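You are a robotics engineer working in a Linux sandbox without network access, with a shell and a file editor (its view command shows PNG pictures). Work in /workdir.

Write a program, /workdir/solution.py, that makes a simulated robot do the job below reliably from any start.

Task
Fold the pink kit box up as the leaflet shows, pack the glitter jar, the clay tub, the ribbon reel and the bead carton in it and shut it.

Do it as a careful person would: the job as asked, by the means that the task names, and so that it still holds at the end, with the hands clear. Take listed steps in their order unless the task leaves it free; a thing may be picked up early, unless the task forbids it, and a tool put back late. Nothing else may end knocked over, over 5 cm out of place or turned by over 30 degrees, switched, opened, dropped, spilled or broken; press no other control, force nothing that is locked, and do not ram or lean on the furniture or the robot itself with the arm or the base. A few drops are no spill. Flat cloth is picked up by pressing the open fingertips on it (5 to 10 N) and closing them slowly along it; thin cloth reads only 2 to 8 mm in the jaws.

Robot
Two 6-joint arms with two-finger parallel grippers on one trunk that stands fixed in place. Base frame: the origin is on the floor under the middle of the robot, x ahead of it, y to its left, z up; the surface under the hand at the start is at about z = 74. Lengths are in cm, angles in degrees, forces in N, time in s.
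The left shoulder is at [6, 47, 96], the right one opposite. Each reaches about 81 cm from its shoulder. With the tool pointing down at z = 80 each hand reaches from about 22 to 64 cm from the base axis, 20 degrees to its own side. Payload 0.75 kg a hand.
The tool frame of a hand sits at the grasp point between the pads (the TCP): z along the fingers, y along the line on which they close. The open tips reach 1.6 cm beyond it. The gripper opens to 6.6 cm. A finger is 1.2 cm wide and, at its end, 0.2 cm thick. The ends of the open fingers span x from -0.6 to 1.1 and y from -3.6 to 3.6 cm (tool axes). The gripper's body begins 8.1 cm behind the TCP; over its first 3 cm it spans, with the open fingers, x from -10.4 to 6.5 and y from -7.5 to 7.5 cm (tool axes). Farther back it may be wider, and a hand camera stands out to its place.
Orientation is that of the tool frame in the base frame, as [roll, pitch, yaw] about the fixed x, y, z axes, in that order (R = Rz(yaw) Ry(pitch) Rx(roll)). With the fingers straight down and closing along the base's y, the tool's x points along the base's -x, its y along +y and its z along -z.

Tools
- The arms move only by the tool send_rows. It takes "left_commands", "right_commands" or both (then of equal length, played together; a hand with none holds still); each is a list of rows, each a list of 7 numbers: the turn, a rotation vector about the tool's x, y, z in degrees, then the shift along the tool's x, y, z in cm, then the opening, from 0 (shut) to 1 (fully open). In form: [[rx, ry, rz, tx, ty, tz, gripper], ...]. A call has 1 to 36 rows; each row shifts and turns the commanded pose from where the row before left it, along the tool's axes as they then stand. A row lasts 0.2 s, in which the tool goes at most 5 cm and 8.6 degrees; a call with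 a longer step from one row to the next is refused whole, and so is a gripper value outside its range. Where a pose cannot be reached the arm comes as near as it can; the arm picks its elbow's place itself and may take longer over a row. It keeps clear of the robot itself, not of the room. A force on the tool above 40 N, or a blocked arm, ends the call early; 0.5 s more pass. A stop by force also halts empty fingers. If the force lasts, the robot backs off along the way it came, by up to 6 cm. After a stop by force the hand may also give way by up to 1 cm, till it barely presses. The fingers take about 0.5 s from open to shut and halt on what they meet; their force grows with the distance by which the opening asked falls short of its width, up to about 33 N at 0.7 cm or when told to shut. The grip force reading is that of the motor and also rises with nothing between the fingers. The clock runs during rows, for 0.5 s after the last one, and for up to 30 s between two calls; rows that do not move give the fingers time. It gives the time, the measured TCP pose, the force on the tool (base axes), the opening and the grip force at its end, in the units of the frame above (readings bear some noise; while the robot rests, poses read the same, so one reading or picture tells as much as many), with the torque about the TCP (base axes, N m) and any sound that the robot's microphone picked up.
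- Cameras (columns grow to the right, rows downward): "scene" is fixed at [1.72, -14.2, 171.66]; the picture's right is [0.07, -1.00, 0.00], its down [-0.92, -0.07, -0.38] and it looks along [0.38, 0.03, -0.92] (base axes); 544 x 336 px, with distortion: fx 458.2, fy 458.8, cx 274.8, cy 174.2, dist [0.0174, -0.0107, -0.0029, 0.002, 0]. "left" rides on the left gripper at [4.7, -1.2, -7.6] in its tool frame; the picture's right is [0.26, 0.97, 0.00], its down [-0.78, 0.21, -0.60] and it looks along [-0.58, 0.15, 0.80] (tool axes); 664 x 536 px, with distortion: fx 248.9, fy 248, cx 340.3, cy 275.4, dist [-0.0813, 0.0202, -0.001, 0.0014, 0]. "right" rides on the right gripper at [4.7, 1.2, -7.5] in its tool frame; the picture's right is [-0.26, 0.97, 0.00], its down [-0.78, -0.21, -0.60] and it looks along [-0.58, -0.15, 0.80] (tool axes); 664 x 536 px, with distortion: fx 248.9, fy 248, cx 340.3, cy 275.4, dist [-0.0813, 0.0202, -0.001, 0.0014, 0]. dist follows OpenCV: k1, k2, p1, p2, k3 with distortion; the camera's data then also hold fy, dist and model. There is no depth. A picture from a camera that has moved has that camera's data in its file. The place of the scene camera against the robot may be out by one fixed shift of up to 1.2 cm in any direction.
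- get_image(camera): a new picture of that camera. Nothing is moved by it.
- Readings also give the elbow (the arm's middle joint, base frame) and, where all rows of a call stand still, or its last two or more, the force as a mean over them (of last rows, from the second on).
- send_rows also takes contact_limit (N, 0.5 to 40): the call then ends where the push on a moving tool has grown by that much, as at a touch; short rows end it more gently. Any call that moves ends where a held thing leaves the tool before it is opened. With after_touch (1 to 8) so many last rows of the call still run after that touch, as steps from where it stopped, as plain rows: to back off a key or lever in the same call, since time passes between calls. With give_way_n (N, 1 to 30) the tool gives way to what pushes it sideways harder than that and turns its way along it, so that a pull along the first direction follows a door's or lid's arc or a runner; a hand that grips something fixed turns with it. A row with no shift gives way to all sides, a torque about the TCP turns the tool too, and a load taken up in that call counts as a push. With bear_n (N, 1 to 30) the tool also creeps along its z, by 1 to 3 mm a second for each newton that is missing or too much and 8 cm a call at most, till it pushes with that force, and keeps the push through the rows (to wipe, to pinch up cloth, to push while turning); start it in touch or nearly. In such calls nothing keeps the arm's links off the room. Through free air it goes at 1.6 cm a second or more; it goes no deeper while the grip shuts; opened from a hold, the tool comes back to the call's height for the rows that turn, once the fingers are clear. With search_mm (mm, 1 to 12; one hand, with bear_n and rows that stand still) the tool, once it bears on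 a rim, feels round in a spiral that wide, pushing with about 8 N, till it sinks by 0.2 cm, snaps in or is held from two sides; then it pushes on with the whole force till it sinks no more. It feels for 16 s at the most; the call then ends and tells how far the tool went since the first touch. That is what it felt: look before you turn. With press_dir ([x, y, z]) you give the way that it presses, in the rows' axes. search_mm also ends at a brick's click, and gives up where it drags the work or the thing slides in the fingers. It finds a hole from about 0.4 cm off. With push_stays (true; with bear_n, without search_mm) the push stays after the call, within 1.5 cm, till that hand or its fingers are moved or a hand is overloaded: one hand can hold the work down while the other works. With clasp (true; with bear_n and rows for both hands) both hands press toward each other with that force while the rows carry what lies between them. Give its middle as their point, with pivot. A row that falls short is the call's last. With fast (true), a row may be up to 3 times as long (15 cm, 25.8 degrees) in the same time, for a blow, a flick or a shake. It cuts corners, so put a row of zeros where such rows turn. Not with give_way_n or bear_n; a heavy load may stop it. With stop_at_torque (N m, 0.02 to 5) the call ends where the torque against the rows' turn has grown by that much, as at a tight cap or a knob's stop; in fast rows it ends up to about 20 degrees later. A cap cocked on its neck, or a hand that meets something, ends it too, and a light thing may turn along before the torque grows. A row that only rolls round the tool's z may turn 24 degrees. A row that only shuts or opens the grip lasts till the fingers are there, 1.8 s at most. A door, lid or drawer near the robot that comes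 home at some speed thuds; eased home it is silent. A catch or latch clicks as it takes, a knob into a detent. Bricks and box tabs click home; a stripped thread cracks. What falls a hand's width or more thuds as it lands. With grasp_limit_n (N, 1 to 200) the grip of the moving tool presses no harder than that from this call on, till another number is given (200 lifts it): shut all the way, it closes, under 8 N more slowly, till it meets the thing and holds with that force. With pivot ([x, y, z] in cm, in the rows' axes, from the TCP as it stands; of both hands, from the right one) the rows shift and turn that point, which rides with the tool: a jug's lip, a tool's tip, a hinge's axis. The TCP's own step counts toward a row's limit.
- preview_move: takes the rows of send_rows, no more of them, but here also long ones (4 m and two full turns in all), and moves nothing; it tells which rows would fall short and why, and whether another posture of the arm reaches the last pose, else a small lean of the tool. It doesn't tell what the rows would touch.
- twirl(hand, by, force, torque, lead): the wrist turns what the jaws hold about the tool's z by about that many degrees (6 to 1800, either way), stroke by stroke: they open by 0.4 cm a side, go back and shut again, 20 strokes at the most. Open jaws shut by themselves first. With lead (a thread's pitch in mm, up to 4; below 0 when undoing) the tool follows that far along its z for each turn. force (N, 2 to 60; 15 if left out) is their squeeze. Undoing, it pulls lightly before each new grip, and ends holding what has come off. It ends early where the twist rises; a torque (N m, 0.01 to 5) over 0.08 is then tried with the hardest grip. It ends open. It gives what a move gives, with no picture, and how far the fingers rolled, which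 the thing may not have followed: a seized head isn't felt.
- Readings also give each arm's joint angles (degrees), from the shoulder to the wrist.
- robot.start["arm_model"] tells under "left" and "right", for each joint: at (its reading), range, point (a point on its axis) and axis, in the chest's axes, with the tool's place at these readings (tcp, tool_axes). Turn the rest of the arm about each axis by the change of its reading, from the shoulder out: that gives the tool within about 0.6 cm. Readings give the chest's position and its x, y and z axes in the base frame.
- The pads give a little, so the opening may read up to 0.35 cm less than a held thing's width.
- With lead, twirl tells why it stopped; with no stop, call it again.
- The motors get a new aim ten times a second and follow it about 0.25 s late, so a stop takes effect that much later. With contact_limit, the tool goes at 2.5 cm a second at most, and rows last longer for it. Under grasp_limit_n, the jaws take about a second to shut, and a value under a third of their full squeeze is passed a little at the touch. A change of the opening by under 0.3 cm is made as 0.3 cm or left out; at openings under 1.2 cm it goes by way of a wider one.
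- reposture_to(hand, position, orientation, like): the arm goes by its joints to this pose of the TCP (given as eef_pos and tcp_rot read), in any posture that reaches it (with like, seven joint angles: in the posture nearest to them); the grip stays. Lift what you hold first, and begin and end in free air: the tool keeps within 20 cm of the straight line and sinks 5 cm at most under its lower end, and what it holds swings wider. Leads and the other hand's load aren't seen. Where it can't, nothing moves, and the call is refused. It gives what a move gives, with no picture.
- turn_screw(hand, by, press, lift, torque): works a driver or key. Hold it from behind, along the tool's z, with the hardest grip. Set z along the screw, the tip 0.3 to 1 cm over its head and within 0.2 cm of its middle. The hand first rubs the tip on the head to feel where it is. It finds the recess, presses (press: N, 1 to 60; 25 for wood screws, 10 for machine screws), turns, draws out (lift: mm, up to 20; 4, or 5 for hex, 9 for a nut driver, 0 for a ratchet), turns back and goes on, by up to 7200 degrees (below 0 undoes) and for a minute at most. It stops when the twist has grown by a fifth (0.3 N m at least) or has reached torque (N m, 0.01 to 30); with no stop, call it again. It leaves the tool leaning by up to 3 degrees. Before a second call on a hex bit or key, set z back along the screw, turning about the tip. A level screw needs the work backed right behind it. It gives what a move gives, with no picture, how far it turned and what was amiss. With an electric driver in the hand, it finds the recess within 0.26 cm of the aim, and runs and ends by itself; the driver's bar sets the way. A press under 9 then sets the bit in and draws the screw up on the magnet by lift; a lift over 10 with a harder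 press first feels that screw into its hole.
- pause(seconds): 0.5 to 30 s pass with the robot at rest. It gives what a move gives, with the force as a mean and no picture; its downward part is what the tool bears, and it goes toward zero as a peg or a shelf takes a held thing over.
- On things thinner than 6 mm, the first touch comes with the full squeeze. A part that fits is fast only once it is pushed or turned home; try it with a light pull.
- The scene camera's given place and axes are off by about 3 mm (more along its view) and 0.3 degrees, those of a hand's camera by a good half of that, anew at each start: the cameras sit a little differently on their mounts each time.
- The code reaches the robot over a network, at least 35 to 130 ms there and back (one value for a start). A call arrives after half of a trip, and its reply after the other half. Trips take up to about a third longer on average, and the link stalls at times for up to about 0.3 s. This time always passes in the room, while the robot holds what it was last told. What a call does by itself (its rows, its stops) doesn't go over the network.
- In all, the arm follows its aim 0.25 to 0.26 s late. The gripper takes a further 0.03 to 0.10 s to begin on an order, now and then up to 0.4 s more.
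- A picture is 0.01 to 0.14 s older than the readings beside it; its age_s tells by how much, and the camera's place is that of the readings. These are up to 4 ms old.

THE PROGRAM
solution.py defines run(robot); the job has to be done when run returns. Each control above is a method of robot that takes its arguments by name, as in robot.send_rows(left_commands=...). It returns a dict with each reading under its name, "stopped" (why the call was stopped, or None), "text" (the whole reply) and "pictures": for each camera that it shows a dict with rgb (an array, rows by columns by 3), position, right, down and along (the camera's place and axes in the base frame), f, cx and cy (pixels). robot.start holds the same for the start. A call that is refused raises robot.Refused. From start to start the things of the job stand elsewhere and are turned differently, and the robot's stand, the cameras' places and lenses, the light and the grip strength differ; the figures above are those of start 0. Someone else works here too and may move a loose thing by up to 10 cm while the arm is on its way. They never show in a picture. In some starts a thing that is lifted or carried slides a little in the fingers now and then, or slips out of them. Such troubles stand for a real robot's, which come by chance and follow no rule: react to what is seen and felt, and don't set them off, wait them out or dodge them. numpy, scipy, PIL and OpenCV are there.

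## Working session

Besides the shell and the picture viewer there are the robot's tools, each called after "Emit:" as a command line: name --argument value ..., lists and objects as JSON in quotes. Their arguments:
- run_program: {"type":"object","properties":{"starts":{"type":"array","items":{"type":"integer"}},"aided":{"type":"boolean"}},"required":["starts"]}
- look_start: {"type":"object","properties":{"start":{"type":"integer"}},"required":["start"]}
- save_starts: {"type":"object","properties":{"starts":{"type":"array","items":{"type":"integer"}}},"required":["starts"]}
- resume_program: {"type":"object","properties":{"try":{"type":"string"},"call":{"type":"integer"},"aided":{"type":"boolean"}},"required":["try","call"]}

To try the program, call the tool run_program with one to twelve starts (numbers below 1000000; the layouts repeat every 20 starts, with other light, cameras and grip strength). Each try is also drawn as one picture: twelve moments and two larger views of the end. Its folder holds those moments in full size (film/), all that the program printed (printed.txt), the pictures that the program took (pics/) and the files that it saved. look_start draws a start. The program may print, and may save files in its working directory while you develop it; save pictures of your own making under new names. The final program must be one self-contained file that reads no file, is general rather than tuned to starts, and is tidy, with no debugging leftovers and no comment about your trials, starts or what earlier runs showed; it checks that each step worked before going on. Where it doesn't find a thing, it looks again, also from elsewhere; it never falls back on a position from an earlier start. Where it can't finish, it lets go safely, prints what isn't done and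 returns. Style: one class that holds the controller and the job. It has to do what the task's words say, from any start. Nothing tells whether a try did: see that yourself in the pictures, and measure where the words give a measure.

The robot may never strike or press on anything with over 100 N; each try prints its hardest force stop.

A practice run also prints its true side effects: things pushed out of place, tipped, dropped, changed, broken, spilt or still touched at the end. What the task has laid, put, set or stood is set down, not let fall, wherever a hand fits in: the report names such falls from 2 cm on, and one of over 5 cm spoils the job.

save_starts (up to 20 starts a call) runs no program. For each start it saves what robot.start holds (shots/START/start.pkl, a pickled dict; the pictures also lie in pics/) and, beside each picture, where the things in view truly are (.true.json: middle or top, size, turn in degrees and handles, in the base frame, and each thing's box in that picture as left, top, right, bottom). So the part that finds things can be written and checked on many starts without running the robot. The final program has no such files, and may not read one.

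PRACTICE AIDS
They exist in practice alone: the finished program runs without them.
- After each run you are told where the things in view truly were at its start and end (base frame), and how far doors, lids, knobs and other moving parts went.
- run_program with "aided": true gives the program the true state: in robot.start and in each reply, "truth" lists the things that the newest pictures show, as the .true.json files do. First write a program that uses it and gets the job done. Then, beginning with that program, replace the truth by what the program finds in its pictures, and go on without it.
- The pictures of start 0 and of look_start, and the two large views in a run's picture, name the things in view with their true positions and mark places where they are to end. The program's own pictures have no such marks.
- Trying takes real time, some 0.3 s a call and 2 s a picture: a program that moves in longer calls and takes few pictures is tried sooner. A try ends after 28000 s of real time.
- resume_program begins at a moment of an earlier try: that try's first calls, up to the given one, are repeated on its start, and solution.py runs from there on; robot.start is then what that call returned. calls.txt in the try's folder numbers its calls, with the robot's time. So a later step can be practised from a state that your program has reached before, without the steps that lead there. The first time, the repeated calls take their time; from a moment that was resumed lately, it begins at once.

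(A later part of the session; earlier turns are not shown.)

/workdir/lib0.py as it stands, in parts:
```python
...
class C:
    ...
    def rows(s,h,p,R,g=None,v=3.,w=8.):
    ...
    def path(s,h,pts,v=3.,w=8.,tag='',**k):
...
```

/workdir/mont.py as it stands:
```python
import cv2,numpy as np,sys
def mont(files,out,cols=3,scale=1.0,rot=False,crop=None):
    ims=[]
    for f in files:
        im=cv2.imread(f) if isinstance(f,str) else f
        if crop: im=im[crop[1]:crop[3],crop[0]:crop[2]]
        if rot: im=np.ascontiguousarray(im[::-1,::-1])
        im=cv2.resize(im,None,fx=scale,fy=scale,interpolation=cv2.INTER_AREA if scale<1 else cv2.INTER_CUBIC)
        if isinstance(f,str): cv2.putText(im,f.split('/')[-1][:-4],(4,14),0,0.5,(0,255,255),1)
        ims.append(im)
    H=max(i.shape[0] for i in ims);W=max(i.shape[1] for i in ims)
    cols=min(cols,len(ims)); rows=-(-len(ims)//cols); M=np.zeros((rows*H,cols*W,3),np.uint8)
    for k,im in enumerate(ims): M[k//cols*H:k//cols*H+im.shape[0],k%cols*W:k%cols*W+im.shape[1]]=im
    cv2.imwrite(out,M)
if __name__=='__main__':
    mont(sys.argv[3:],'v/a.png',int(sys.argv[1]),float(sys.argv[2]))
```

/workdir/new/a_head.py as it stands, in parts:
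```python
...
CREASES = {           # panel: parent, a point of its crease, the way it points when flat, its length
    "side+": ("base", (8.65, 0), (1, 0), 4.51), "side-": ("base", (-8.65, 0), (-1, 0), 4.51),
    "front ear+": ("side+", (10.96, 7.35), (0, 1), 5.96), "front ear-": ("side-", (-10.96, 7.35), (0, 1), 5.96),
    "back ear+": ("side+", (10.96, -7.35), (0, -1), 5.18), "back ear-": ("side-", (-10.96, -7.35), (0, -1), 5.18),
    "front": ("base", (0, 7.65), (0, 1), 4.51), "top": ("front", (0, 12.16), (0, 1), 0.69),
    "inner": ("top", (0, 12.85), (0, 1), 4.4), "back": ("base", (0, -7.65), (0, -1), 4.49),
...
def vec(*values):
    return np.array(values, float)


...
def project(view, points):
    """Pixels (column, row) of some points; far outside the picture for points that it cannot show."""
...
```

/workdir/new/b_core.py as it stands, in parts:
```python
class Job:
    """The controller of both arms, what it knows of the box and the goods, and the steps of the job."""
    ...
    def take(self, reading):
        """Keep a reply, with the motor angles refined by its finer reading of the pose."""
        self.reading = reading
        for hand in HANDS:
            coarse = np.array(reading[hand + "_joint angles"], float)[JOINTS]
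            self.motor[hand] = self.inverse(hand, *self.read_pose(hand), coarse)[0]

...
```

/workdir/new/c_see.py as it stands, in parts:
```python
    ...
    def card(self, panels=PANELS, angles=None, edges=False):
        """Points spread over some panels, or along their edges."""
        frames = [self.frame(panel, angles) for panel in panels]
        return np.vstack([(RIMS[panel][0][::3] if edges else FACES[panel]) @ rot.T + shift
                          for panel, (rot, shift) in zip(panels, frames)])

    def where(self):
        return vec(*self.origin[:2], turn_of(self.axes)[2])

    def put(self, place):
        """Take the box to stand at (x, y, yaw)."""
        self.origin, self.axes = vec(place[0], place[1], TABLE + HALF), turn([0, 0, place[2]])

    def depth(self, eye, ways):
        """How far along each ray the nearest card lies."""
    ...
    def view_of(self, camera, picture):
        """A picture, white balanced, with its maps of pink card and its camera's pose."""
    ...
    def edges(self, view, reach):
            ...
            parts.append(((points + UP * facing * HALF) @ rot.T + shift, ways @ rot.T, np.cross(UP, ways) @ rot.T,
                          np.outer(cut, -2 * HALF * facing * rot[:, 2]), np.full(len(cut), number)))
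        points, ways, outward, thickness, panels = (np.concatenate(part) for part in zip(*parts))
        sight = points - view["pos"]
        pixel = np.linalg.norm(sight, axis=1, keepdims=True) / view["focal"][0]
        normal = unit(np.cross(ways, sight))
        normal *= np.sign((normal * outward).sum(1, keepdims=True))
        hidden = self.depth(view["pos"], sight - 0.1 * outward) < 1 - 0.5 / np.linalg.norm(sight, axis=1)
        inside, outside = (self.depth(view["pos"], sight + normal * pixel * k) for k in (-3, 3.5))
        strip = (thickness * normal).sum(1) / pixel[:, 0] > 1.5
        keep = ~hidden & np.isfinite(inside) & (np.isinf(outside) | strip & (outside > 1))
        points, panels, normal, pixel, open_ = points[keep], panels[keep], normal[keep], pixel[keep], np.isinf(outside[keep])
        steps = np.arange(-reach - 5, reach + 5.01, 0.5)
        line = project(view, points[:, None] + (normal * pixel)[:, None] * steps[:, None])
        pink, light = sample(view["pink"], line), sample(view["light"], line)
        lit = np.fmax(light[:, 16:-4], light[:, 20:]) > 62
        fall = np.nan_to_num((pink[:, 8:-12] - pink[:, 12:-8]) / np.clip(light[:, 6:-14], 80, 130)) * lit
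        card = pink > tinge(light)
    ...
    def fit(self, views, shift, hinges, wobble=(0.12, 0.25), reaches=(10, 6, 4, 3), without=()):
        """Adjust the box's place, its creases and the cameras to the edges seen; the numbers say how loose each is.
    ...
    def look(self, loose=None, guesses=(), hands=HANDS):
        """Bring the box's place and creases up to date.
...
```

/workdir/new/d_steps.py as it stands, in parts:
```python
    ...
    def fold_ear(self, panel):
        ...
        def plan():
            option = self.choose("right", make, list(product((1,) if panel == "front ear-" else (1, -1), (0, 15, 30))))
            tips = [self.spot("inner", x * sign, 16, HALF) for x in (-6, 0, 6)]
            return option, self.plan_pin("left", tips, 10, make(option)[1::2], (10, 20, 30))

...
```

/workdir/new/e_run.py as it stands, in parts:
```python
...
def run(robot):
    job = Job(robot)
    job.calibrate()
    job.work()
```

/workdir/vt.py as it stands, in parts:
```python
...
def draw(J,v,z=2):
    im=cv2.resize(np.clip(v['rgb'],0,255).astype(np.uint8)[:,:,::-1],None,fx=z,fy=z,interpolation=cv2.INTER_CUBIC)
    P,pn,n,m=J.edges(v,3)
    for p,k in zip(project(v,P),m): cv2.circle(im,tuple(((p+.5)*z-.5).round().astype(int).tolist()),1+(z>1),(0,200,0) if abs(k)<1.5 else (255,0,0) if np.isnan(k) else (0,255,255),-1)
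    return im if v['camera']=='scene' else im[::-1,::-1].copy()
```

View /workdir/runs/048_start4/film.png

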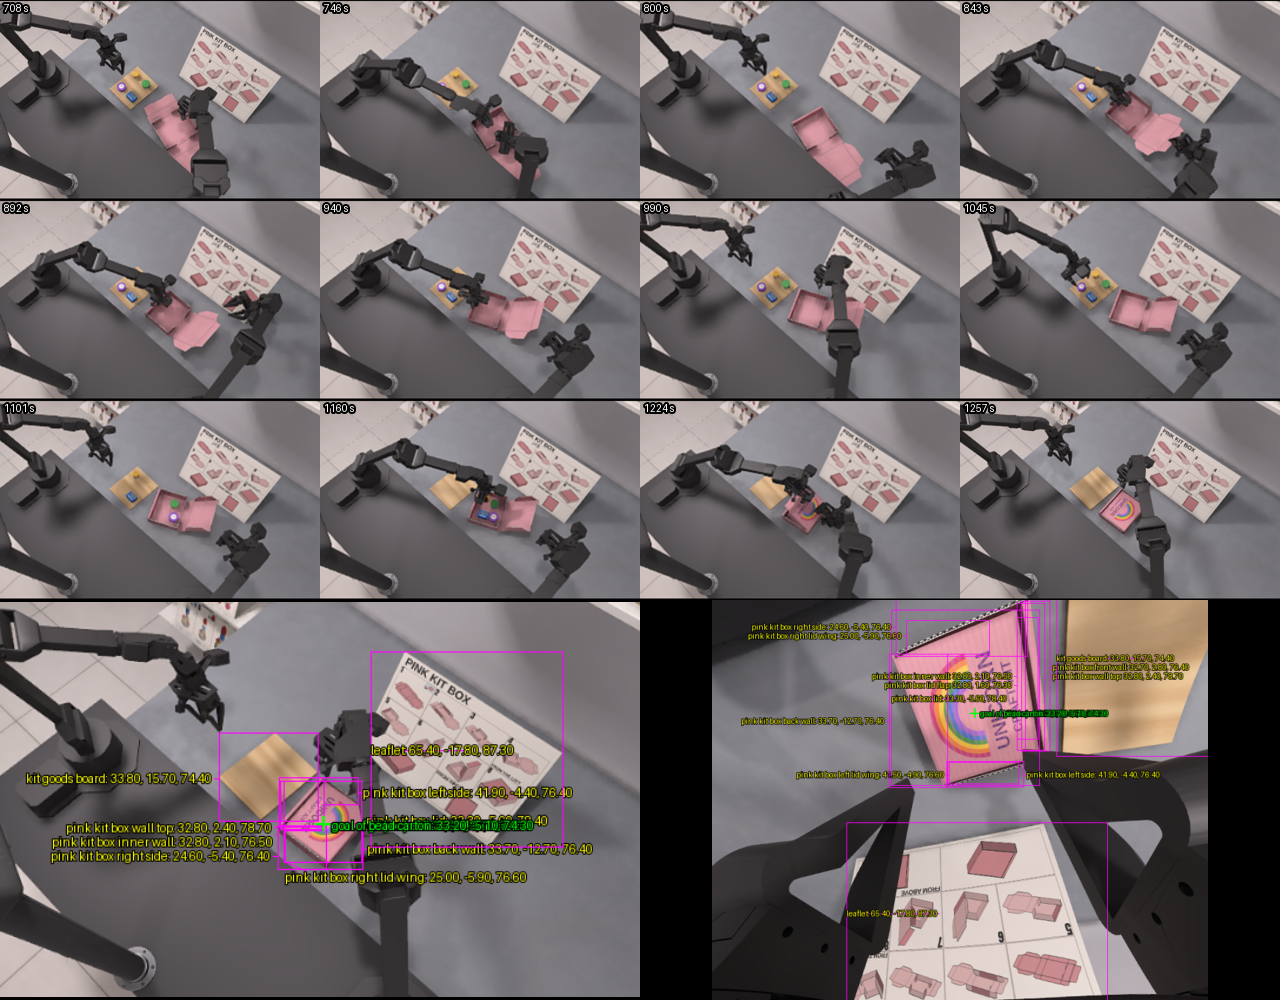

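```bash
cd /workdir; awk -F'[# ]' '$2>346 && $2<=461' runs/048_start4/log.txt | grep -v -E ' (travel|approach|clamp|leave_hold) . .*\| $' | sed -E 's/ +/ /g; s/\[ /[/g' | cut -c1-190
```

```text
#351 clamp l [32.1 -8.5 77.5] e [0.16 0.09 0.11] [0.3 -0.1 -0.1] F [-3 7 2] w 0.9 9.6 | FW=90 IW=100 WT=81 box=(30.4,-15.5,-17.0)
#352 clamp l [32.2 -8.6 77.5] e [0.2 -0. 0.12] [0.3 -0.2 -0.1] F [-4 10 3] w 0.84 23.7 | box=(30.4,-15.6,-17.0)
#353 clamp l [32.2 -8.7 77.6] e [0.21 -0.16 0.2 ] [-0.2 -0.2 -0.1] F [1 -2 1] w 0.84 24.0 | BW=-1 box=(30.4,-15.8,-17.0)
#354 slide_box l [34.4 -1.4 77.5] e [-0.1 -0.74 0.15] [-0.8 -0.1 -1.1] F [3 -9 1] w 0.84 23.7 | box=(34.6,-8.7,-1.0)
#355 leave_hold l [34.6 -0.8 77.3] e [0.15 -0.1 -0.07] [-0. 0.2 -0. ] F [3 -6 -2] w 3.05 0.1 | FW=89 IW=99 WT=80
#358 travel l [29.1 25. 95.1] e [0.07 -0.03 0.07] [-0.5 -0.2 0.7] F [5 -1 0] w 6.58 0.0 | W-=0
#360 travel r [37.9 -15.6 94.2] e [0.05 0.02 -0.57] [-0.4 0.3 0.6] F [7 5 1] w 6.61 0.0 | BW=0
#362 LOOK 630 0.74 [34.4 -8.7 -1.4] err [-0.2 0. -0.4] F+=85/90 F-=85/90? WT=98/80 IW=87/99 t=820 cpu 0
#367 clamp l [34.7 -0.8 77. ] e [0.07 0.55 -0.44] [1.1 0.5 0.4] F [-4 6 2] w 0.84 24.2 | FW=90 IW=100 WT=81 box=(34.6,-8.0,-1.0)
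#368 clamp l [34.7 -1. 77. ] e [0.16 0.39 -0.42] [0.7 0.2 0.3] F [1 -2 0] w 0.84 24.3 | box=(34.6,-8.2,-1.0)
#369 travel r [33.8 -39.9 88.2] e [0.13 0.57 0.15] [0.6 0. 1.2] F [1 -1 2] w 5.01 0.2 | box=(34.7,-8.2,-1.0)
#370 act l [34.8 -0.2 77. ] e [0.22 0.08 -0.45] [0.3 -0.1 -0.1] F [3 -5 0] w 0.84 24.1 | box=(34.7,-7.9,-1.0) tilt=17
#371 act r [33.7 -35.6 84.9] e [-0.07 0.27 0.09] [0. 0.1 0.9] F [0 -1 2] w 5.01 0.0 | 
#374 act l [34.6 -0.1 77.2] e [-0.01 0.31 -0.28] [0.2 0.4 0.2] F [-2 4 2] w 0.84 24.1 | LID=2 box=(34.5,-7.8,-1.0) tilt=14
#374 act r [33.5 -35.4 85.1] e [-0.24 0.34 -0.14] [0.4 0.7 0.4] F [3 2 -5] w 0.17 33.1 | 
#375 act l [34.6 -0.2 77.1] e [-0.01 0.39 -0.35] [0.2 0.4 0.2] F [-2 4 1] w 0.84 24.5 | IW=99 LID=5 FL=1 box=(34.4,-7.9,-1.0) tilt=12
#375 act r [33.5 -35.1 85.6] e [-0.26 0.33 -0.2 ] [0.3 0.8 0.3] F [3 1 -4] w 0.17 33.2 | 
#376 act l [34.6 -0.4 77.2] e [-0.02 0.43 -0.3 ] [0.3 0.4 0.3] F [-3 5 2] w 0.84 23.7 | LID=7 box=(34.4,-8.0,-1.0) tilt=10
#376 act r [33.5 -34.7 86.2] e [-0.29 0.22 -0.18] [0.2 0.7 0.2] F [2 0 -5] w 0.17 33.3 | 
#377 act l [34.7 -0.6 77.2] e [0.08 0.42 -0.27] [0.3 0.5 0.4] F [-4 6 2] w 0.84 24.4 | LID=10 FL=2 box=(34.5,-8.1,-1.0) tilt=8
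#377 act r [33.6 -34.4 86.6] e [-0.24 -0.07 -0.2 ] [0.2 0.8 0.1] F [4 0 -5] w 0.17 33.2 | 
#378 act l [34.9 -0.7 77.1] e [0.31 0.5 -0.33] [0.3 0.4 0.4] F [-4 6 2] w 0.87 24.6 | LID=12 FL=3 box=(34.7,-8.0,-1.0) tilt=6
#378 act r [33.8 -33.7 87.1] e [0.02 -0.11 -0.13] [0.1 0.1 -0.3] F [2 0 -5] w 0.17 33.1 | 
#379 act l [34.8 -0.8 77.1] e [0.2 0.55 -0.35] [0.6 0.4 0.5] F [-3 6 1] w 0.87 24.2 | WT=82 LID=13 box=(34.6,-8.1,-1.0) tilt=3
#379 act r [33.8 -32.9 87.5] e [-0.02 -0.22 -0.13] [-0. 0.2 -0.4] F [0 0 -4] w 0.17 33.5 | 
#380 act l [34.8 -0.7 77. ] e [0.2 0.6 -0.44] [0.6 0.4 0.6] F [1 -3 15] w 0.87 24.7 | LID=12 FL=4 box=(34.7,-8.1,-1.0)
#381 act r [34.4 -13.1 95.1] e [0.08 -0.23 0.08] [-0.6 -0.7 0.7] F [-7 -6 -2] w 0.17 32.9 | FL=3 box=(34.8,-8.0,0.0) tilt=0
#382 pause LID=10 box=(34.9,-8.0,0.0)
#383 act r [34.2 -27.5 92.2] e [0.27 -0.48 -0.18] [-0.8 -1. 0.3] F [7 2 -2] w 0.17 32.9 | LID=2 FL=6 box=(34.8,-8.0,0.0) tilt=1
#384 act r [33.8 -34.7 92.9] e [-0.04 -0.2 -0.14] [0.1 0.3 -0.5] F [0 1 -2] w 3.98 0.1 | LID=0 FL=1 B+=87 tilt=0
#385 leave_hold l [34.7 -0.6 76. ] e [0.12 0.76 -1.42] [1.2 0.6 0.5] F [3 -5 -4] w 3.05 0.1 | FW=89 IW=98 WT=81 box=(34.8,-8.1,-1.0)
#387 travel l [29. 24.4 95.1] e [-0.02 0.09 0.1 ] [0.4 -0. 0.2] F [4 -3 -1] w 6.61 0.1 | BW=43 B+=86
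#390 LOOK 460 0.65 [34.7 -8.3 -0.6] err [-0.1 -0.2 0.4] F+=84/90? F-=84/90? WT=98/81 IW=87/98? BW=41/43 LID=2/0 t=872 cpu 4
#393 clamp l [34.8 -0.5 77.2] e [0.08 0.45 -0.25] [0.5 0.6 0.4] F [-1 2 4] w 0.84 22.9 | FW=90 IW=99 WT=82 box=(34.8,-7.7,0.0)
#395 take_hold l [34.8 -0.5 77.2] e [0.1 0.4 -0.25] [0.4 0.3 0.3] F [-4 6 17] w 0.84 24.5 | box=(34.9,-7.8,0.0)
#399 clamp r [46. -28.3 85.3] e [-0.06 0.11 -0.32] [-0.2 0.3 0.1] F [8 2 0] w 0.17 33.2 | LID=2
#400 clamp r [46. -28.3 85.3] e [-0.13 0.11 -0.25] [-0. 0.4 0. ] F [8 2 -4] w 0.17 32.8 | box=(34.8,-7.8,-1.0)
#401 bend_lid r [39. -28.2 86.4] e [-0.43 -0.78 -0.19] [0.1 1.1 -1.5] F [2 0 1] w 0.31 32.8 | LID=-3 FL=-13 W+=152 box=(34.6,-8.1,-2.0) tilt=2
#402 pause box=(34.5,-8.1,-2.0) tilt=1
#403 bend_lid r [42.6 -27.4 93.2] e [-0.09 -0.18 0.25] [-0.3 -0.2 -0.3] F [1 1 -3] w 1.57 0.0 | IW=98 LID=-1 FL=0 W+=89 box=(34.7,-8.1,-2.0) tilt=0
#404 leave_hold l [34.6 -0.3 76.2] e [-0.09 0.64 -1.3 ] [1.2 1. 0.2] F [1 -3 -3] w 3.05 0.1 | FW=89 IW=97 box=(34.7,-8.0,-2.0)
#409 LOOK 518 0.66 [34.5 -8.2 -1.6] err [-0.2 -0.2 0.4] F+=83/90? F-=83/90? WT=99/82 IW=88/97? BW=40/43 W+=90/89 t=920 cpu 5
#415 clamp l [35. -1. 77.5] e [0.23 -0.16 0.09] [-0.1 -0.3 0.1] F [3 -3 6] w 0.84 24.1 | FW=90 IW=99 BW=41 box=(34.7,-8.3,-2.0)
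#417 slide_box l [32.9 0.3 77.5] e [0.92 0.14 0.05] [0.1 -0.3 -0.1] F [5 -8 3] w 0.84 23.8 | box=(35.7,-6.4,23.0)
#418 leave_hold l [32.9 0.3 77.5] e [0.9 0.11 0.05] [0. -0.2 -0.2] F [2 -2 0] w 3.05 0.1 | FW=89 IW=97
#422 travel r [40. -12.8 97. ] e [0.09 -0.28 -0.79] [-0.8 0.3 0.8] F [7 6 1] w 6.61 0.1 | BW=40
#424 LOOK 473 0.65 [35.6 -6.8 23. ] err [-0.1 -0.4 0. ] F+=83/90? F-=83/90? WT=99/82 IW=88/97? t=949 cpu 1
#427 clamp l [32.9 0.1 77.3] e [0.22 0.14 -0.12] [-0.1 -0.1 0.2] F [-3 4 2] w 0.84 24.3 | FW=90 IW=99 box=(35.8,-6.6,23.0)
#428 clamp l [32.9 0.2 77.5] e [0.17 0.22 0.01] [0.4 0.1 0.1] F [-5 7 1] w 0.84 24.9 | IW=98 box=(35.8,-6.5,23.0)
#429 take_hold l [32.9 0.2 77.3] e [0.22 0.2 -0.11] [0.1 -0.1 0.1] F [-2 2 19] w 0.84 23.8 | 
#430 travel r [31.2 -33.3 86.9] e [-0.71 0.2 -0.29] [0. 0.6 0.6] F [0 0 2] w 5.15 0.1 | box=(35.8,-6.6,23.0)
#432 clamp r [32.9 -30.3 84.9] e [0.04 -0. -0.05] [-0.3 0.3 -0.2] F [2 0 2] w 0.17 33.0 | LID=0 W-=1
#434 bend_lid r [38.9 -26.9 86.1] e [0.19 -0.02 0.13] [1.2 -1.1 1.7] F [-6 -4 0] w 0.2 33.3 | LID=-3 W-=152 FL=-26 box=(35.9,-6.6,23.0)
#435 pause LID=-4 W-=153 FL=-25
#436 bend_lid r [35.6 -28.2 92.4] e [-0.15 0.07 -0.01] [0.5 -0. -0.3] F [1 1 -4] w 1.57 0.1 | LID=0 W-=90 FL=-1
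#437 leave_hold l [32.8 0.4 76.6] e [0.1 0.49 -0.81] [1.1 0.6 0.2] F [0 0 -1] w 3.05 0.0 | FW=89
#439 travel l [28.5 26.4 94.3] e [-0.49 0.19 -0.66] [0.1 0.6 0.2] F [4 -2 -1] w 6.61 0.0 | BW=38
#442 LOOK 498 0.66 [35.8 -6.8 22.6] err [-0.1 -0.2 -0.4] F+=83/90? F-=84/90? WT=99/82 IW=87/98? BW=36/38 W-=91/90 t=990 cpu 5
#446 clamp l [33.4 -0.4 77.6] e [0.39 -0.41 0.13] [-0.3 -0.3 -0.1] F [0 1 3] w 0.84 22.7 | FW=90 IW=99 box=(36.1,-7.2,23.0)
#448 take_hold l [33.4 -0.4 77.6] e [0.4 -0.39 0.13] [-0.8 -0.6 0. ] F [4 -5 16] w 0.84 23.0 | 
#449 travel r [47. -32.9 90.4] e [0.14 0.29 0.09] [0.3 0.6 -0.4] F [2 -1 2] w 4.98 0.1 | LID=-1
#451 clamp r [45.2 -29.5 87.7] e [-0.14 0.23 0.25] [0.2 0.4 0.2] F [-5 1 0] w 0.17 33.1 | IW=98 tilt=1
#453 bend_lid r [45. -28.7 84.3] e [0.37 -0.73 0.38] [0.3 -0.2 -0.2] F [0 -5 3] w 0.2 33.0 | LID=0 FL=101 tilt=0
#454 pause FL=102
#455 bend_lid r [44.1 -26.9 93.1] e [0.07 -0.35 -0.09] [0. 0.2 0.3] F [1 0 -4] w 2.49 0.1 | FL=58
#456 leave_hold l [33. 0.2 76.9] e [0.05 0.17 -0.55] [1. 0.3 -0.1] F [-2 3 0] w 3.05 0.1 | FW=89 IW=97
#457 leave_hold l [33.1 0. 81.2] e [0.07 0.03 -1.2 ] [1.9 0.9 -0.1] F [0 -1 -3] w 3.05 0.0 | box=(36.1,-7.0,23.0)
#458 travel l [28.7 26.1 94.7] e [-0.31 -0.12 -0.27] [-0.4 0.4 -0.1] F [4 -2 0] w 6.61 0.3 | BW=41
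#461 LOOK 502 0.66 [35.9 -7.2 22.7] err [-0.2 -0.2 -0.3] F+=82/90? F-=83/90? WT=100/82 IW=87/97? BW=39/41 FL=57/58 t=1030 cpu 4
```

```bash
cd /workdir; awk -F'[# ]' '$2>461' runs/048_start4/log.txt | grep -v -E ' (travel|approach|clamp|leave_hold) . .*\| $' | sed -E 's/ +/ /g; s/\[ /[/g' | cut -c1-200
```

```text
!! a move ended early: stopped in row 3 (left hand): the held thing left the tool; the commanded pose is now the measured one
PLACE raise_back [35. -8. 0.] clear 4.1 l:(0,0,1) goods 4.5 r:1 all 3.3 0s
PLACE bend_lid [35. -6.5 24. ] clear 1.1 l:(0,0,1) goods 4.7 r:(33,1) ease 3.4 0s
#469 carry l [29.2 19.6 82.2] e [0.07 -0.32 -0.11] [-0.1 -0. -0.5] F [2 -2 -1] w 6.61 0.1 | 
#470 carry l [29.1 19.9 77.5] e [0. -0.11 0.21] [-0. -0.1 -0.2] F [1 0 2] w 6.61 0.0 | 
#471 clamp l [29. 19.9 77.4] e [-0.07 -0.04 0.07] [-0.3 -0.2 -0. ] F [1 0 3] w 4.42 7.0 | reel=(29.0,20.0,75.9,0)
#472 clamp l [29.1 19.7 77.4] e [-0.03 -0.22 0.12] [-0.4 0.2 -0.3] F [-3 2 2] w 4.42 6.7 | reel=(29.1,19.9,76.0,0)
#473 carry l [28.6 20.1 81.5] e [-0.48 0.12 -0.52] [0.3 1.2 0.3] F [-1 -1 -4] w 4.42 7.1 | reel=(28.6,20.2,80.1,2)
#474 carry l [34.5 -11.7 82. ] e [0.33 0.19 0.03] [1. 0.1 0.3] F [-4 10 0] w 4.42 7.5 | reel=(34.6,-11.5,80.6,1)
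#475 carry l [34.8 -11.7 77.3] e [0.63 0.1 -0.17] [1. -0.4 0.3] F [-2 5 2] w 4.42 6.8 | reel=(34.9,-11.5,75.9,1)
#476 set_down l [34.9 -11.8 76.7] e [0.71 0. 0.21] [0.8 -0.4 0.2] F [-3 9 5] w 4.42 6.9 | box=(36.1,-7.1,23.0) reel=(35.0,-11.6,75.4,1)
#477 set_down l [34.9 -11.8 76.2] e [0.74 0.02 -0.34] [0.8 -0.7 0.2] F [3 -6 4] w 5.4 0.0 | BW=40 box=(36.1,-7.2,23.0) reel=(35.0,-11.7,75.3,0)
#478 set_down l [34. -9.3 80.4] e [0.61 0.68 -1.77] [2.5 0. 0. ] F [4 -10 -4] w 5.43 0.0 | box=(36.0,-7.0,23.0) reel=(34.9,-11.5,75.3,0)
#483 LOOK 484 0.63 [35.9 -7.2 22.6] err [-0.1 -0.2 -0.4] F+=81/90? F-=83/90? WT=100/82 IW=88/97? t=1070 cpu 1
#490 carry l [38.7 11.2 82.7] e [0.16 0.02 0.45] [0. -0.7 -0.1] F [1 0 2] w 6.61 0.0 | 
#491 carry l [38.5 11.2 77.4] e [0. 0. 0.1] [0.2 -0. -0.2] F [1 0 2] w 6.61 0.0 | 
#494 carry l [38.2 11.5 81.2] e [-0.3 0.24 -0.75] [1. 1.3 -0.1] F [0 0 -4] w 4.14 7.2 | tub=(38.3,11.6,80.3,1)
#495 carry l [40. -7.4 81.3] e [0.27 0.23 -0.64] [1.2 0.2 -0.1] F [-6 8 1] w 4.14 6.9 | tub=(40.1,-7.2,80.5,1)
#496 carry l [40.3 -7.5 77.4] e [0.53 0.05 -0.13] [0.8 -0.2 -0.1] F [1 -1 2] w 4.14 7.5 | tub=(40.3,-7.4,76.5,1)
!! a move ended early: stopped in row 4 (left hand): the force on the tool changed by as much as was asked; the commanded pose now lies on the row's line, as far along as the tool got
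#497 set_down l [40.2 -7.5 76.7] e [0. 0. 0.] [0. 0. 0.] F [0 0 0] w 4.14 7.0 | tub=(40.3,-7.4,75.9,0)
#498 set_down l [40.1 -7.3 76.2] e [-0.11 0.18 -0.49] [0.2 0.1 -0.7] F [0 0 11] w 5.12 0.1 | box=(36.1,-6.9,23.0)
#499 set_down l [39.4 -4.8 80. ] e [-0.07 0.91 -2.38] [2.2 1.5 -0.6] F [5 -9 -2] w 5.15 0.0 | box=(35.9,-6.6,23.0) reel=(34.8,-11.1,75.3,0) tub=(40.2,-7.0,75.9,0)
#504 LOOK 478 0.64 [35.7 -6.8 22.8] err [-0.2 -0.2 -0.2] F+=81/90? F-=83/90? WT=100/82 IW=88/97? t=1104 cpu 1
#512 carry l [28.6 12. 82.1] e [0.02 -0.06 -0.11] [0.1 -0.1 -0. ] F [0 -1 -1] w 6.61 0.1 | 
#513 carry l [28.6 12.2 77.2] e [-0.04 0.16 0.07] [-0.1 0.1 0.3] F [0 -1 2] w 6.61 0.1 | 
#516 clamp l [28.5 12.2 77.1] e [-0.09 0.17 -0.03] [-0. 0.3 -0.1] F [-2 0 1] w 3.53 4.9 | carton=(28.5,12.0,76.0,0)
#517 clamp l [28.5 12.3 77.1] e [-0.07 0.22 -0.04] [0.2 0.3 0.4] F [-3 5 1] w 3.53 4.4 | carton=(28.5,12.1,76.0,0)
#518 carry l [28.3 12.4 81.2] e [-0.34 0.41 -0.7 ] [1.2 1. 0.5] F [1 0 -5] w 3.53 4.6 | carton=(28.3,12.3,80.1,1)
#519 carry l [32. -6. 81.2] e [0.16 0.39 -0.66] [1. 0.6 -0. ] F [-4 9 1] w 3.53 4.6 | carton=(32.2,-6.2,80.1,1)
#520 carry l [32.2 -6.3 77. ] e [0.36 0.13 -0.37] [0.9 0.2 0.2] F [-1 2 2] w 3.53 4.4 | carton=(32.4,-6.4,75.9,1)
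#521 set_down l [32.2 -6.3 76.5] e [0.34 0.1 0.07] [0.5 0.1 0.1] F [-3 7 8] w 3.56 4.6 | tub=(40.2,-7.0,75.8,0) carton=(32.3,-6.4,75.4,0)
#522 set_down l [32.1 -6.3 76.3] e [0.31 0.08 -0.11] [0.6 0.4 -0. ] F [-3 8 0] w 4.54 0.0 | tub=(40.2,-7.0,75.9,0)
#523 set_down l [31.7 -5.4 81. ] e [0.3 0. -1.36] [1.6 0.7 -0. ] F [4 -8 -2] w 4.54 0.0 | 
#528 LOOK 477 0.63 [35.8 -6.9 22.7] err [-0.1 -0.3 -0.3] F+=80/90? F-=83/90? WT=101/82 IW=88/97? t=1139 cpu 1
#536 carry l [39.1 19.1 82.2] e [-0.02 -0.01 0.01] [-0.1 0.1 -0.1] F [0 -1 3] w 6.44 0.0 | 
#537 carry l [39.1 19.2 77.1] e [-0.09 0.07 -0.11] [0. 0.1 -0.1] F [1 -1 2] w 6.44 0.1 | 
#540 clamp l [38.9 19.1 77. ] e [-0.29 -0.07 -0.15] [0.1 0.1 -0.1] F [1 0 1] w 3.14 8.5 | jar=(39.0,19.1,76.6,0)
#541 clamp l [38.8 19.1 77. ] e [-0.33 -0.03 -0.15] [0.1 0.3 -0.8] F [0 0 0] w 3.11 8.4 | jar=(38.9,19.1,76.6,0)
#542 carry l [38.7 19.7 81. ] e [-0.46 0.52 -0.92] [0.9 1.2 0.1] F [0 0 -4] w 3.11 8.4 | jar=(38.8,19.7,80.5,1)
#543 carry l [38. -3.1 81.1] e [0.26 0.22 -0.75] [0.9 -0.1 -0.2] F [-5 7 0] w 3.11 8.4 | jar=(38.2,-3.1,80.7,1)
#544 carry l [38.2 -3.4 76.9] e [0.5 -0.03 -0.46] [0.5 -0.5 -0.1] F [-1 2 2] w 3.11 8.5 | jar=(38.3,-3.4,76.5,1)
!! a move ended early: stopped in row 4 (left hand): the force on the tool changed by as much as was asked; the commanded pose now lies on the row's line, as far along as the tool got
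#545 set_down l [38.2 -3.5 76.4] e [0. 0. 0.] [0. 0. 0.] F [1 -3 1] w 3.11 8.2 | jar=(38.3,-3.5,76.0,0)
#546 set_down l [38.3 -3.4 76.1] e [0.09 0.04 -0.26] [-0. -0.5 -1. ] F [-1 1 17] w 4.14 0.4 | reel=(34.8,-11.2,75.3,0) tub=(40.2,-7.1,75.8,0) carton=(32.3,-6.5,75.4,0) jar=(38.4,-3.5,75.9,0)
#547 set_down l [38.2 -1.7 79.8] e [0.41 0.8 -2.49] [1.7 0.6 -0.5] F [4 -7 -3] w 4.12 0.2 | box=(35.8,-6.5,23.0) reel=(34.7,-11.0,75.3,0) tub=(40.1,-6.9,75.9,0) carton=(32.3,-6.3,75.4,0) jar=(38.3,-3.
#551 LOOK 459 0.63 [35.7 -6.7 22.7] err [-0.1 -0.2 -0.3] F+=80/90? F-=83/90? WT=100/82 IW=87/97? t=1173 cpu 1
PLACE shut_lid [33.5 -6.5 6. ] clear 3.0 r:1 all 2.9 l:(40,1) ease 2.1 l:1 ease 1.9 0s
#556 clamp l [33. 0.4 77.2] e [0.08 0.32 -0.25] [0.7 -0.3 -0.2] F [-1 1 6] w 0.84 24.0 | FW=90 IW=98 box=(35.7,-6.3,23.0) reel=(34.6,-10.9,75.3,0) tub=(40.0,-6.8,75.9,0) carton=(32.2,-6.2,75.4,0) jar=
#557 clamp l [33. 0.5 77.3] e [0.08 0.38 -0.15] [1. -0.1 -0.3] F [-3 6 1] w 0.84 24.4 | reel=(34.6,-10.8,75.4,0) carton=(32.2,-6.1,75.4,0) jar=(38.2,-3.1,76.0,0)
#558 slide_box l [33.1 0.7 77.2] e [0.34 -0.12 -0.25] [0. -0.7 0.6] F [2 -5 0] w 0.84 23.8 | box=(33.9,-6.6,8.0) reel=(31.6,-10.7,75.3,0) tub=(37.9,-8.2,75.9,0) carton=(30.5,-5.5,75.4,0) jar=(37.1,-4.
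#559 leave_hold l [33. 1. 77.1] e [0.27 0.19 -0.33] [0.6 -0.3 -1. ] F [1 -2 -1] w 3.05 0.1 | FW=89 IW=97 box=(33.9,-6.4,7.0) reel=(31.5,-10.5,75.3,0) tub=(37.9,-8.1,75.9,0) carton=(30.5,-5.3,75.4,0) j
#565 LOOK 526 0.67 [33.7 -6.5 6.5] err [-0.2 -0.1 -0.5] F+=80/90? F-=83/90? WT=100/82 IW=86/97? t=1194 cpu 1
#570 approach l [33. 1.6 80.5] e [0.18 -0.09 0.13] [0.4 -1.1 -0.8] F [0 2 16] w 0.0 23.7 | FW=90
#574 act r [36.2 -15.9 88.8] e [-0.48 -0.65 -0.4 ] [-0.1 0.4 -0.4] F [0 -2 -4] w 0.0 25.8 | LID=5 reel=(31.5,-10.5,75.4,0)
#575 act r [36.1 -13.8 80.7] e [-0.4 -0.81 0.01] [-0.6 -1.4 1.3] F [-1 -1 3] w 6.05 1.1 | B-=90 BW=91 LID=52 B+=90 reel=(31.5,-10.5,75.3,0)
#576 act l [32.9 2.2 81. ] e [0.2 -0.45 -0.26] [-0.1 -0.2 0.2] F [3 -5 -4] w 0.0 24.4 | FW=89 BW=90 LID=51 box=(33.9,-6.3,7.0) reel=(31.5,-10.4,75.3,0) tub=(37.9,-8.0,75.9,0) carton=(30.5,-5.2,75.4,0)
#577 act l [32.5 6.3 84.1] e [0.28 -0.27 -0.1 ] [-0.7 0.5 0.8] F [3 -3 -3] w 0.0 24.0 | BW=91
#579 travel l [31.5 -3. 90.9] e [0.2 -0.24 -0.41] [-0.4 -0.1 -0.6] F [6 -12 1] w 5.4 0.0 | BW=90
#580 act l [31.3 -2.8 90.9] e [0.07 -0.08 -0.41] [0. 0. -0.3] F [3 -6 -2] w 5.4 0.0 | tub=(37.9,-8.0,75.8,0)
#581 act l [31.6 -2.4 86.3] e [0.38 -0.24 -0.12] [-0.6 -0. -0.5] F [5 -9 1] w 4.82 1.0 | LID=60 FL=66 box=(33.9,-6.4,7.0) tub=(37.9,-8.0,75.9,0)
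#582 act l [31.6 -2.5 85.2] e [0.43 -0.15 -0.39] [-0.3 -0.3 -0.4] F [5 -8 0] w 3.81 1.3 | LID=66 FL=71 box=(34.0,-7.1,7.0) reel=(31.7,-11.2,75.3,0) tub=(38.0,-8.7,75.9,0) carton=(30.7,-6.0,75.4,0) jar
#583 act l [31.7 -2.5 84.3] e [0.48 -0. -0.44] [0. -0.3 -0.2] F [3 -5 -1] w 3.53 1.1 | B-=89 BW=86 LID=73 FL=85 B+=89 box=(34.1,-7.2,8.0) reel=(31.8,-11.2,75.3,0) tub=(38.1,-8.7,75.8,0)
#584 act l [31.8 -2.5 83.6] e [0.57 0.02 -0.49] [-0.2 -0.5 -0.1] F [2 -2 0] w 3.05 2.0 | BW=85 LID=76 FL=103 box=(34.2,-7.3,8.0) reel=(31.9,-11.4,75.3,0) tub=(38.2,-8.8,75.8,0) carton=(30.8,-6.2,75.4,
#585 act l [31.8 -2.5 83.3] e [0.57 -0.04 -0.31] [0.1 -0.6 -0.2] F [2 -2 -1] w 2.8 1.3 | LID=78 W-=89 FL=113 box=(34.2,-7.4,8.0) tub=(38.2,-8.9,75.8,0) jar=(37.5,-4.9,76.0,0)
#586 act l [31.7 -2.1 82.3] e [0.56 -0.04 -0.22] [-0.1 -1. -0.1] F [2 0 -1] w 2.8 1.7 | BW=86 LID=81 FL=112 reel=(31.9,-11.5,75.3,0) carton=(30.8,-6.3,75.4,0) jar=(37.4,-4.9,76.0,0)
#587 act l [31.7 -1.9 81.9] e [0.56 -0.08 0.24] [-0.6 -1.4 -0. ] F [-1 3 3] w 2.77 1.9 | LID=82
#588 act l [31.7 -1.5 81.2] e [0.56 -0.09 0.39] [-0.9 -1.1 -0.1] F [-1 3 4] w 2.77 1.0 | LID=85 FL=105 box=(34.2,-7.5,8.0) tub=(38.2,-8.9,75.9,0)
#589 act l [30.6 -0.1 81.8] e [-0.32 -0.15 0.09] [-0.9 -0. -0.1] F [-3 3 2] w 5.01 0.6 | LID=82 FL=91 box=(33.3,-5.1,4.0) reel=(30.8,-9.1,75.3,0) tub=(37.3,-6.9,75.9,0) carton=(30.0,-3.8,75.4,0) jar=(
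#590 act l [30.6 0.3 80. ] e [-0.31 0.3 -0.39] [-0.1 0.1 0. ] F [-3 6 8] w 5.49 0.0 | BW=90 LID=93 FL=87 B+=92 tub=(37.3,-6.9,75.8,0)
#591 pause BW=88 LID=95 FL=85 B+=90 tub=(37.3,-6.9,75.9,0)
#592 act l [30.6 3. 85.9] e [0.04 0.04 -0.44] [-0.3 -0.3 -0.7] F [4 -6 -2] w 5.49 0.1 | BW=87 B+=89 box=(33.2,-4.9,3.0) reel=(30.6,-8.9,75.3,0) tub=(37.1,-6.8,75.9,0) carton=(29.9,-3.6,75.4,0) jar=(36
#593 act r [36.4 -14.5 82.5] e [-0.14 -0.51 -0.21] [0.1 -0.4 -0. ] F [3 2 -4] w 6.05 0.0 | 
#594 act r [35.9 -14.5 88.1] e [-0.69 -0.54 -0.57] [0.3 0.1 0.1] F [0 0 -3] w 6.05 0.1 | 
#596 travel l [28.5 26.7 94.6] e [-0.52 0.19 -0.39] [0.8 1.2 0.5] F [-3 1 -1] w 6.5 0.1 | S-=90 S+=90
#600 LOOK 602 0.62 [33. -5.1 3.4] err [-0.2 -0.2 0.4] F+=81/90 F-=83/90? WT=100/82 IW=86/97 BW=87/87 LID=88/95 FL=57/85 t=1257 cpu 22
```

```bash
cd /workdir; cat v; echo ---; cat vt.py; echo ---; cat lf; echo ---; ls runs/048_start4/pics | tail -12
```

```text
---
import pickle,sys,time,numpy as np,cv2
from tr import things
from mont import mont
np.set_printoptions(precision=2,suppress=True,linewidth=200)
import glob
src=''.join(open(f).read() for f in sorted(glob.glob('/workdir/new/[a-e]_*.py')))
open('/tmp/joined.py','w').write(src); exec(compile(src,'/tmp/joined.py','exec'))
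class Rb: pass
def job(i):
    r=Rb(); r.start=pickle.load(open(f'/workdir/shots/{i%20}/start.pkl','rb')); return Job(r)
def true(i):
    b=things(i)['pink kit box']; return vec(*b['centre'][:2],(b['yaw']+360)%360-180)
def draw(J,v,z=2):
    im=cv2.resize(np.clip(v['rgb'],0,255).astype(np.uint8)[:,:,::-1],None,fx=z,fy=z,interpolation=cv2.INTER_CUBIC)
    P,pn,n,m=J.edges(v,3)
    for p,k in zip(project(v,P),m): cv2.circle(im,tuple(((p+.5)*z-.5).round().astype(int).tolist()),1+(z>1),(0,200,0) if abs(k)<1.5 else (255,0,0) if np.isnan(k) else (0,255,255),-1)
    return im if v['camera']=='scene' else im[::-1,::-1].copy()
---
#!/bin/bash
/workdir/lg "$@" | sed -E "s/ (${HIDE:-[RL]BE})=-?[0-9]*\??//g; s/TRIAL //; s/ yaw / /" | cut -c1-170 | uniq -f1
---
607_right.json
607_right.png
608_right.json
608_right.png
620_left.json
620_left.png
621_right.json
621_right.png
656_left.json
656_left.png
657_right.json
657_right.pngcat: v: Is a directory
```

```bash
cd /workdir; cat > rl.py <<'E'
# replay saved looks
from vt import *
import json,copy,os
NAMES=list(CREASES)
def load(run):
    d=f'/workdir/runs/{run}'; L=pickle.load(open(d+'/looks.pkl','rb'))
    idx={}
    for f in glob.glob(d+'/pics/*.json'):
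        if 'true' in f: continue
        j=json.load(open(f)); idx[f[:-5]+'.png']=np.array(j['position'],float)
    out={}
    for n,st,args,pics,T,fresh in L:
        P=[]
        for k,c,p,r in pics:
            fs=[f for f in idx if f.endswith(c+'.png') and np.abs(idx[f]-p['position']).max()<.006]
            f=min(fs,key=lambda f:abs(int(os.path.basename(f).split('_')[0])-k*1.09)); P.append((c,f,p,r))
        out[n]=(st,args,P,T,fresh)
    return out
def make(e):
    st,args,P,T,fresh=e; J=Job.__new__(Job); J.__dict__.update(copy.deepcopy(st)); V=[]
    for c,f,p,r in P:
        J.take(r); V.append(J.view_of(c,dict(p,rgb=cv2.imread(f)[:,:,::-1].copy())))
    byc={v['camera']:v for v in V}; J.snap=lambda c:dict(byc[c])
    return J,V
def truth(e):
    T=e[3]; b=T['pink kit box']; return vec(*b['centre'][:2],(b['yaw']+360)%360-180),{n:T[n]['now'] for n in NAMES if n in T}
def crop(J,v,z=2,m=25):
    im=draw(J,v,z); p=project(v,J.card(edges=True)); H,W=v['light'].shape
    p=np.clip(p,0,(W,H)); p=(W,H)-p if v['camera']!='scene' else p
    a=np.maximum(p.min(0)-m,0).astype(int)*z; b=(p.max(0)+m).astype(int)*z
    return im[a[1]:b[1],a[0]:b[0]]
def sheet(ims,f,h=520):
    ims=[cv2.resize(i,None,fx=h/i.shape[0],fy=h/i.shape[0]) for i in ims]; rows=[]; cur=[]
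    for i in ims:
        if cur and sum(x.shape[1] for x in cur)+i.shape[1]>1500: rows.append(cur); cur=[]
        cur.append(i)
    rows.append(cur); W=max(sum(x.shape[1] for x in r) for r in rows)
    cv2.imwrite(f,np.vstack([np.pad(np.hstack(r),((0,0),(0,W-sum(x.shape[1] for x in r)),(0,0))) for r in rows]))
E
cat > t14.py <<'E'
from rl import *
L=load('048_start4'); ims=[]
for n in (461,600):
    J,V=make(L[n]); p,a=truth(L[n]); J.angle.update(a); J.put(p); print(J.fit(V,1,{},reaches=(10,6,4,3))[:2],J.where()-p)
    ims+=[crop(J,v) for v in V]
sheet(ims,'v/a.png')
E
python3 t14.py
```

```text
(np.float64(0.5265306122448979), np.int64(387)) [-0.17 -0.2  -0.21]
(np.float64(0.48527679623085984), np.int64(412)) [-0.11 -0.02  0.26]
```

View /workdir/v/a.png

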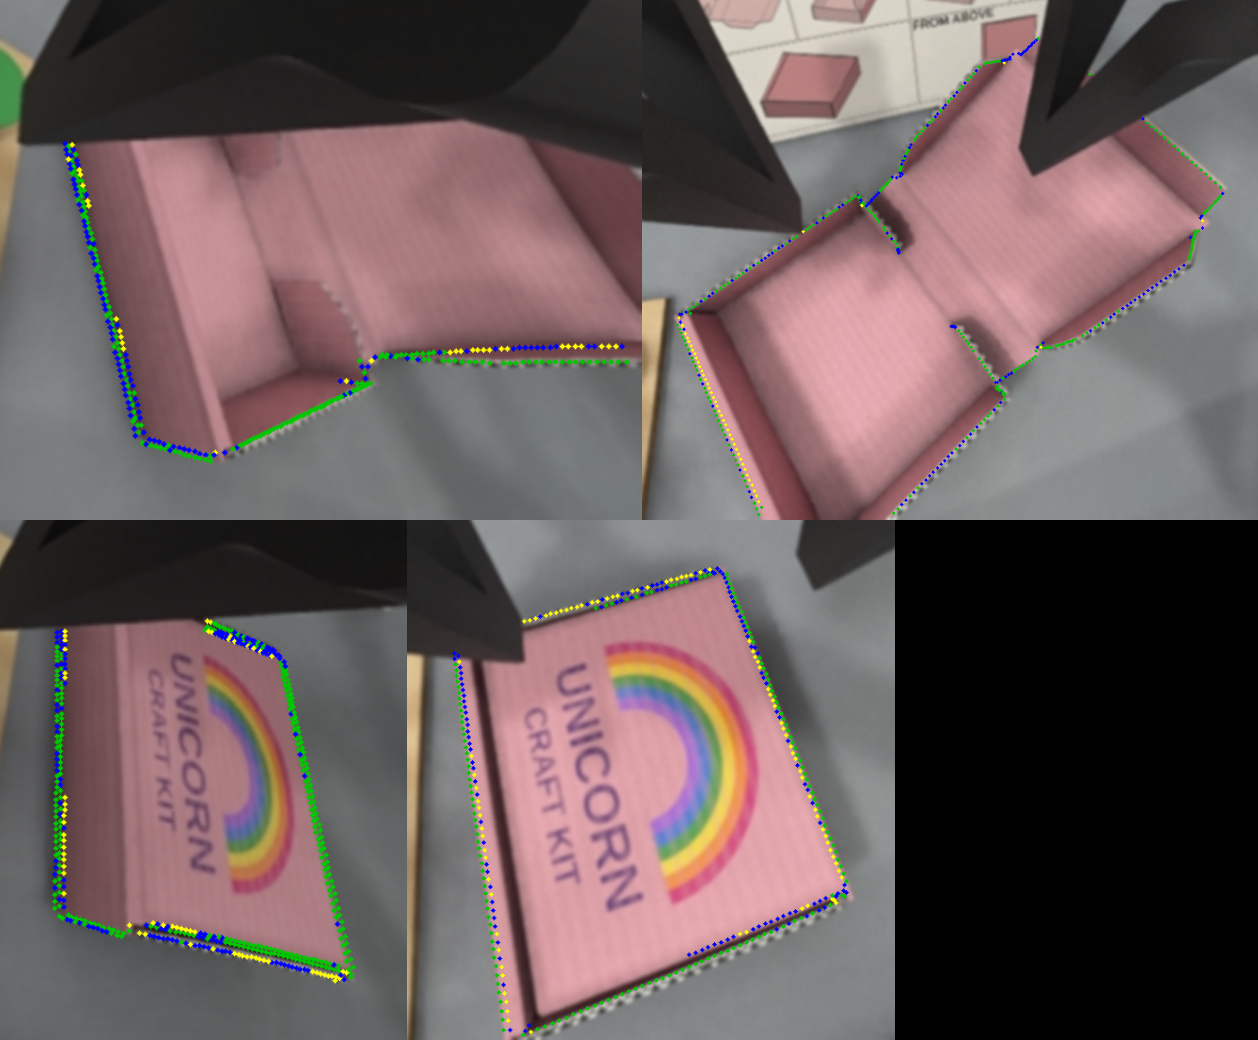

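```bash
cd /workdir; python3 - <<'E'
p='new/c_see.py'; s=open(p).read()
s=s.replace('''        inside, outside = (self.depth(view["pos"], sight + normal * pixel * k) for k in (-3, 3.5))
''','''        inside, close, outside = (self.depth(view["pos"], sight + normal * pixel * k) for k in (-3, 0.8, 3.5))
        outside = np.minimum(close, outside)
''')
open(p,'w').write(s)
E
cat > t15.py <<'E'
from rl import *
SH={'side+':'S+','side-':'S-','front ear+':'F+','front ear-':'F-','back ear+':'B+','back ear-':'B-','front':'FW','top':'WT','inner':'IW','back':'BW','lid':'LID','wing+':'W+','wing-':'W-','flap':'FL'}
def rep(run,only=None,tweak=None):
    L=load(run); prev=None
    for n,e in L.items():
        if only and n not in only: continue
        J,V=make(e); p,a=truth(e); args=e[1]
        if tweak: args=tweak(J,n,args)
        t=time.process_time(); ok=J.look(*args)
        print(run[-1],n,'' if ok else 'BAD','%d %.2f'%J.match,np.round(J.where()-p,1),*[f'{SH[k]}={x:.0f}/{a.get(k,0):.0f}' for k,x in J.angle.items() if k in (args[0] or {}) or k in a and abs(x-a[k])>4 and a[k]>-3],'%.0fs'%(time.process_time()-t))
if __name__=='__main__':
    for r in sys.argv[1:]: rep(r)
E
(python3 t15.py 048_start4 > /tmp/a.txt &  python3 t15.py 046_start3 > /tmp/b.txt; wait); cat /tmp/a.txt /tmp/b.txt
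```

```text
4 346  530 0.84 [-0.1 -0.1 -0.2] FW=87/89 WT=87/80 IW=100/99 13s
4 362  551 0.81 [-0.1 -0.1 -0.4] WT=98/80 IW=88/99 0s
4 390  433 0.74 [-0.1 -0.2  0.3] F+=85/90 F-=85/90 WT=98/81 IW=87/98 BW=42/43 LID=1/0 1s
4 409  456 0.78 [-0.1 -0.2  0.3] F+=84/90 F-=84/90 WT=98/82 IW=87/97 BW=40/43 W+=89/89 1s
4 424  419 0.75 [-0.1 -0.4 -0.1] F+=83/90 F-=83/90 WT=98/82 IW=87/97 0s
4 442  464 0.83 [-0.1 -0.2 -0.2] F+=83/90 F-=83/90 WT=98/82 IW=87/98 BW=36/38 W-=90/90 1s
4 461  452 0.80 [-0.2 -0.2 -0.1] F+=83/90 F-=83/90 WT=99/82 IW=87/97 BW=39/41 FL=57/58 1s
4 483  456 0.81 [-0.1 -0.2 -0.3] F+=82/90 F-=83/90 WT=99/82 IW=87/97 0s
4 504  424 0.76 [-0.2 -0.3 -0.1] F+=81/90 F-=83/90 WT=100/82 IW=87/97 0s
4 528  440 0.77 [-0.2 -0.2 -0.1] F+=81/90 F-=83/90 WT=101/82 IW=88/97 0s
4 551  427 0.77 [-0.1 -0.2 -0.1] F+=81/90 F-=83/90 WT=99/82 IW=86/97 0s
4 565  494 0.80 [-0.2 -0.1 -0.5] F+=81/90 F-=83/90 WT=101/82 IW=88/97 0s
4 600  377 0.81 [-0.1 -0.3  0.3] F+=81/90 F-=83/90 WT=100/82 IW=86/97 BW=88/87 LID=89/95 FL=72/85 7s
3 41  505 0.91 [-0.6 -0.1 -0.3] 0s
3 50  507 0.89 [-0.5 -0.2  0.1] 1s
3 59  548 0.89 [-0.5 -0.2 -0.6] 0s
3 68  529 0.89 [-0.5 -0.1 -0.7] 0s
3 83  513 0.87 [-0.5 -0.2 -0.8] S+=18/17 W+=-0/0 1s
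3 92  531 0.91 [-0.5 -0.1 -0.1] 0s
3 102  514 0.90 [-0.6 -0.1 -0.3] S+=32/32 W+=-0/0 1s
3 112  431 0.78 [-0.2 -0.5 -0.6] S+=64/63 W+=1/0 1s
3 122  464 0.89 [-0.6 -0.1 -0.2] S+=79/79 W+=0/0 1s
3 133  569 0.87 [-0.5 -0.  -0.4] 0s
3 143  512 0.78 [-0.1 -0.1 -0.8] S+=82/82 W+=-2/0 1s
3 153  434 0.67 [ 0.5 -0.1 -1. ] S+=85/84 W+=-4/0 5s
3 163  316 0.50 [-5.  -0.2 11. ] 1s
3 183  554 0.85 [-0.5 -0.2 -0.2] S-=21/22 W-=0/0 1s
3 193  501 0.80 [-0.5 -0.1 -0.5] S-=39/40 W-=1/1 1s
3 203  622 0.81 [-0.4 -0.1 -0.7] S-=62/61 W-=-0/1 1s
3 213  616 0.79 [-0.5 -0.1 -0.9] S-=80/80 W-=1/1 1s
3 224  547 0.77 [-0.4 -0.1 -0.3] 0s
3 234  560 0.74 [-0.5 -0.  -0.7] S-=85/85 W-=2/1 1s
3 253  574 0.76 [-0.5  0.  -0.6] B-=88/88 1s
3 272  626 0.77 [-0.5  0.1  0. ] B+=89/88 1s
3 282  605 0.78 [-0.5  0.  -0.1] 0s
3 302  644 0.80 [-0.4  0.1 -0.6] F+=87/86 1s
3 326  650 0.83 [-0.5 -0.  -0.4] F-=88/86 1s
3 345  618 0.82 [-0.5  0.2  0. ] FW=25/24 1s
3 383  623 0.80 [-0.5  0.1 -0.3] FW=43/51 WT=81/55 IW=17/35 12s
```

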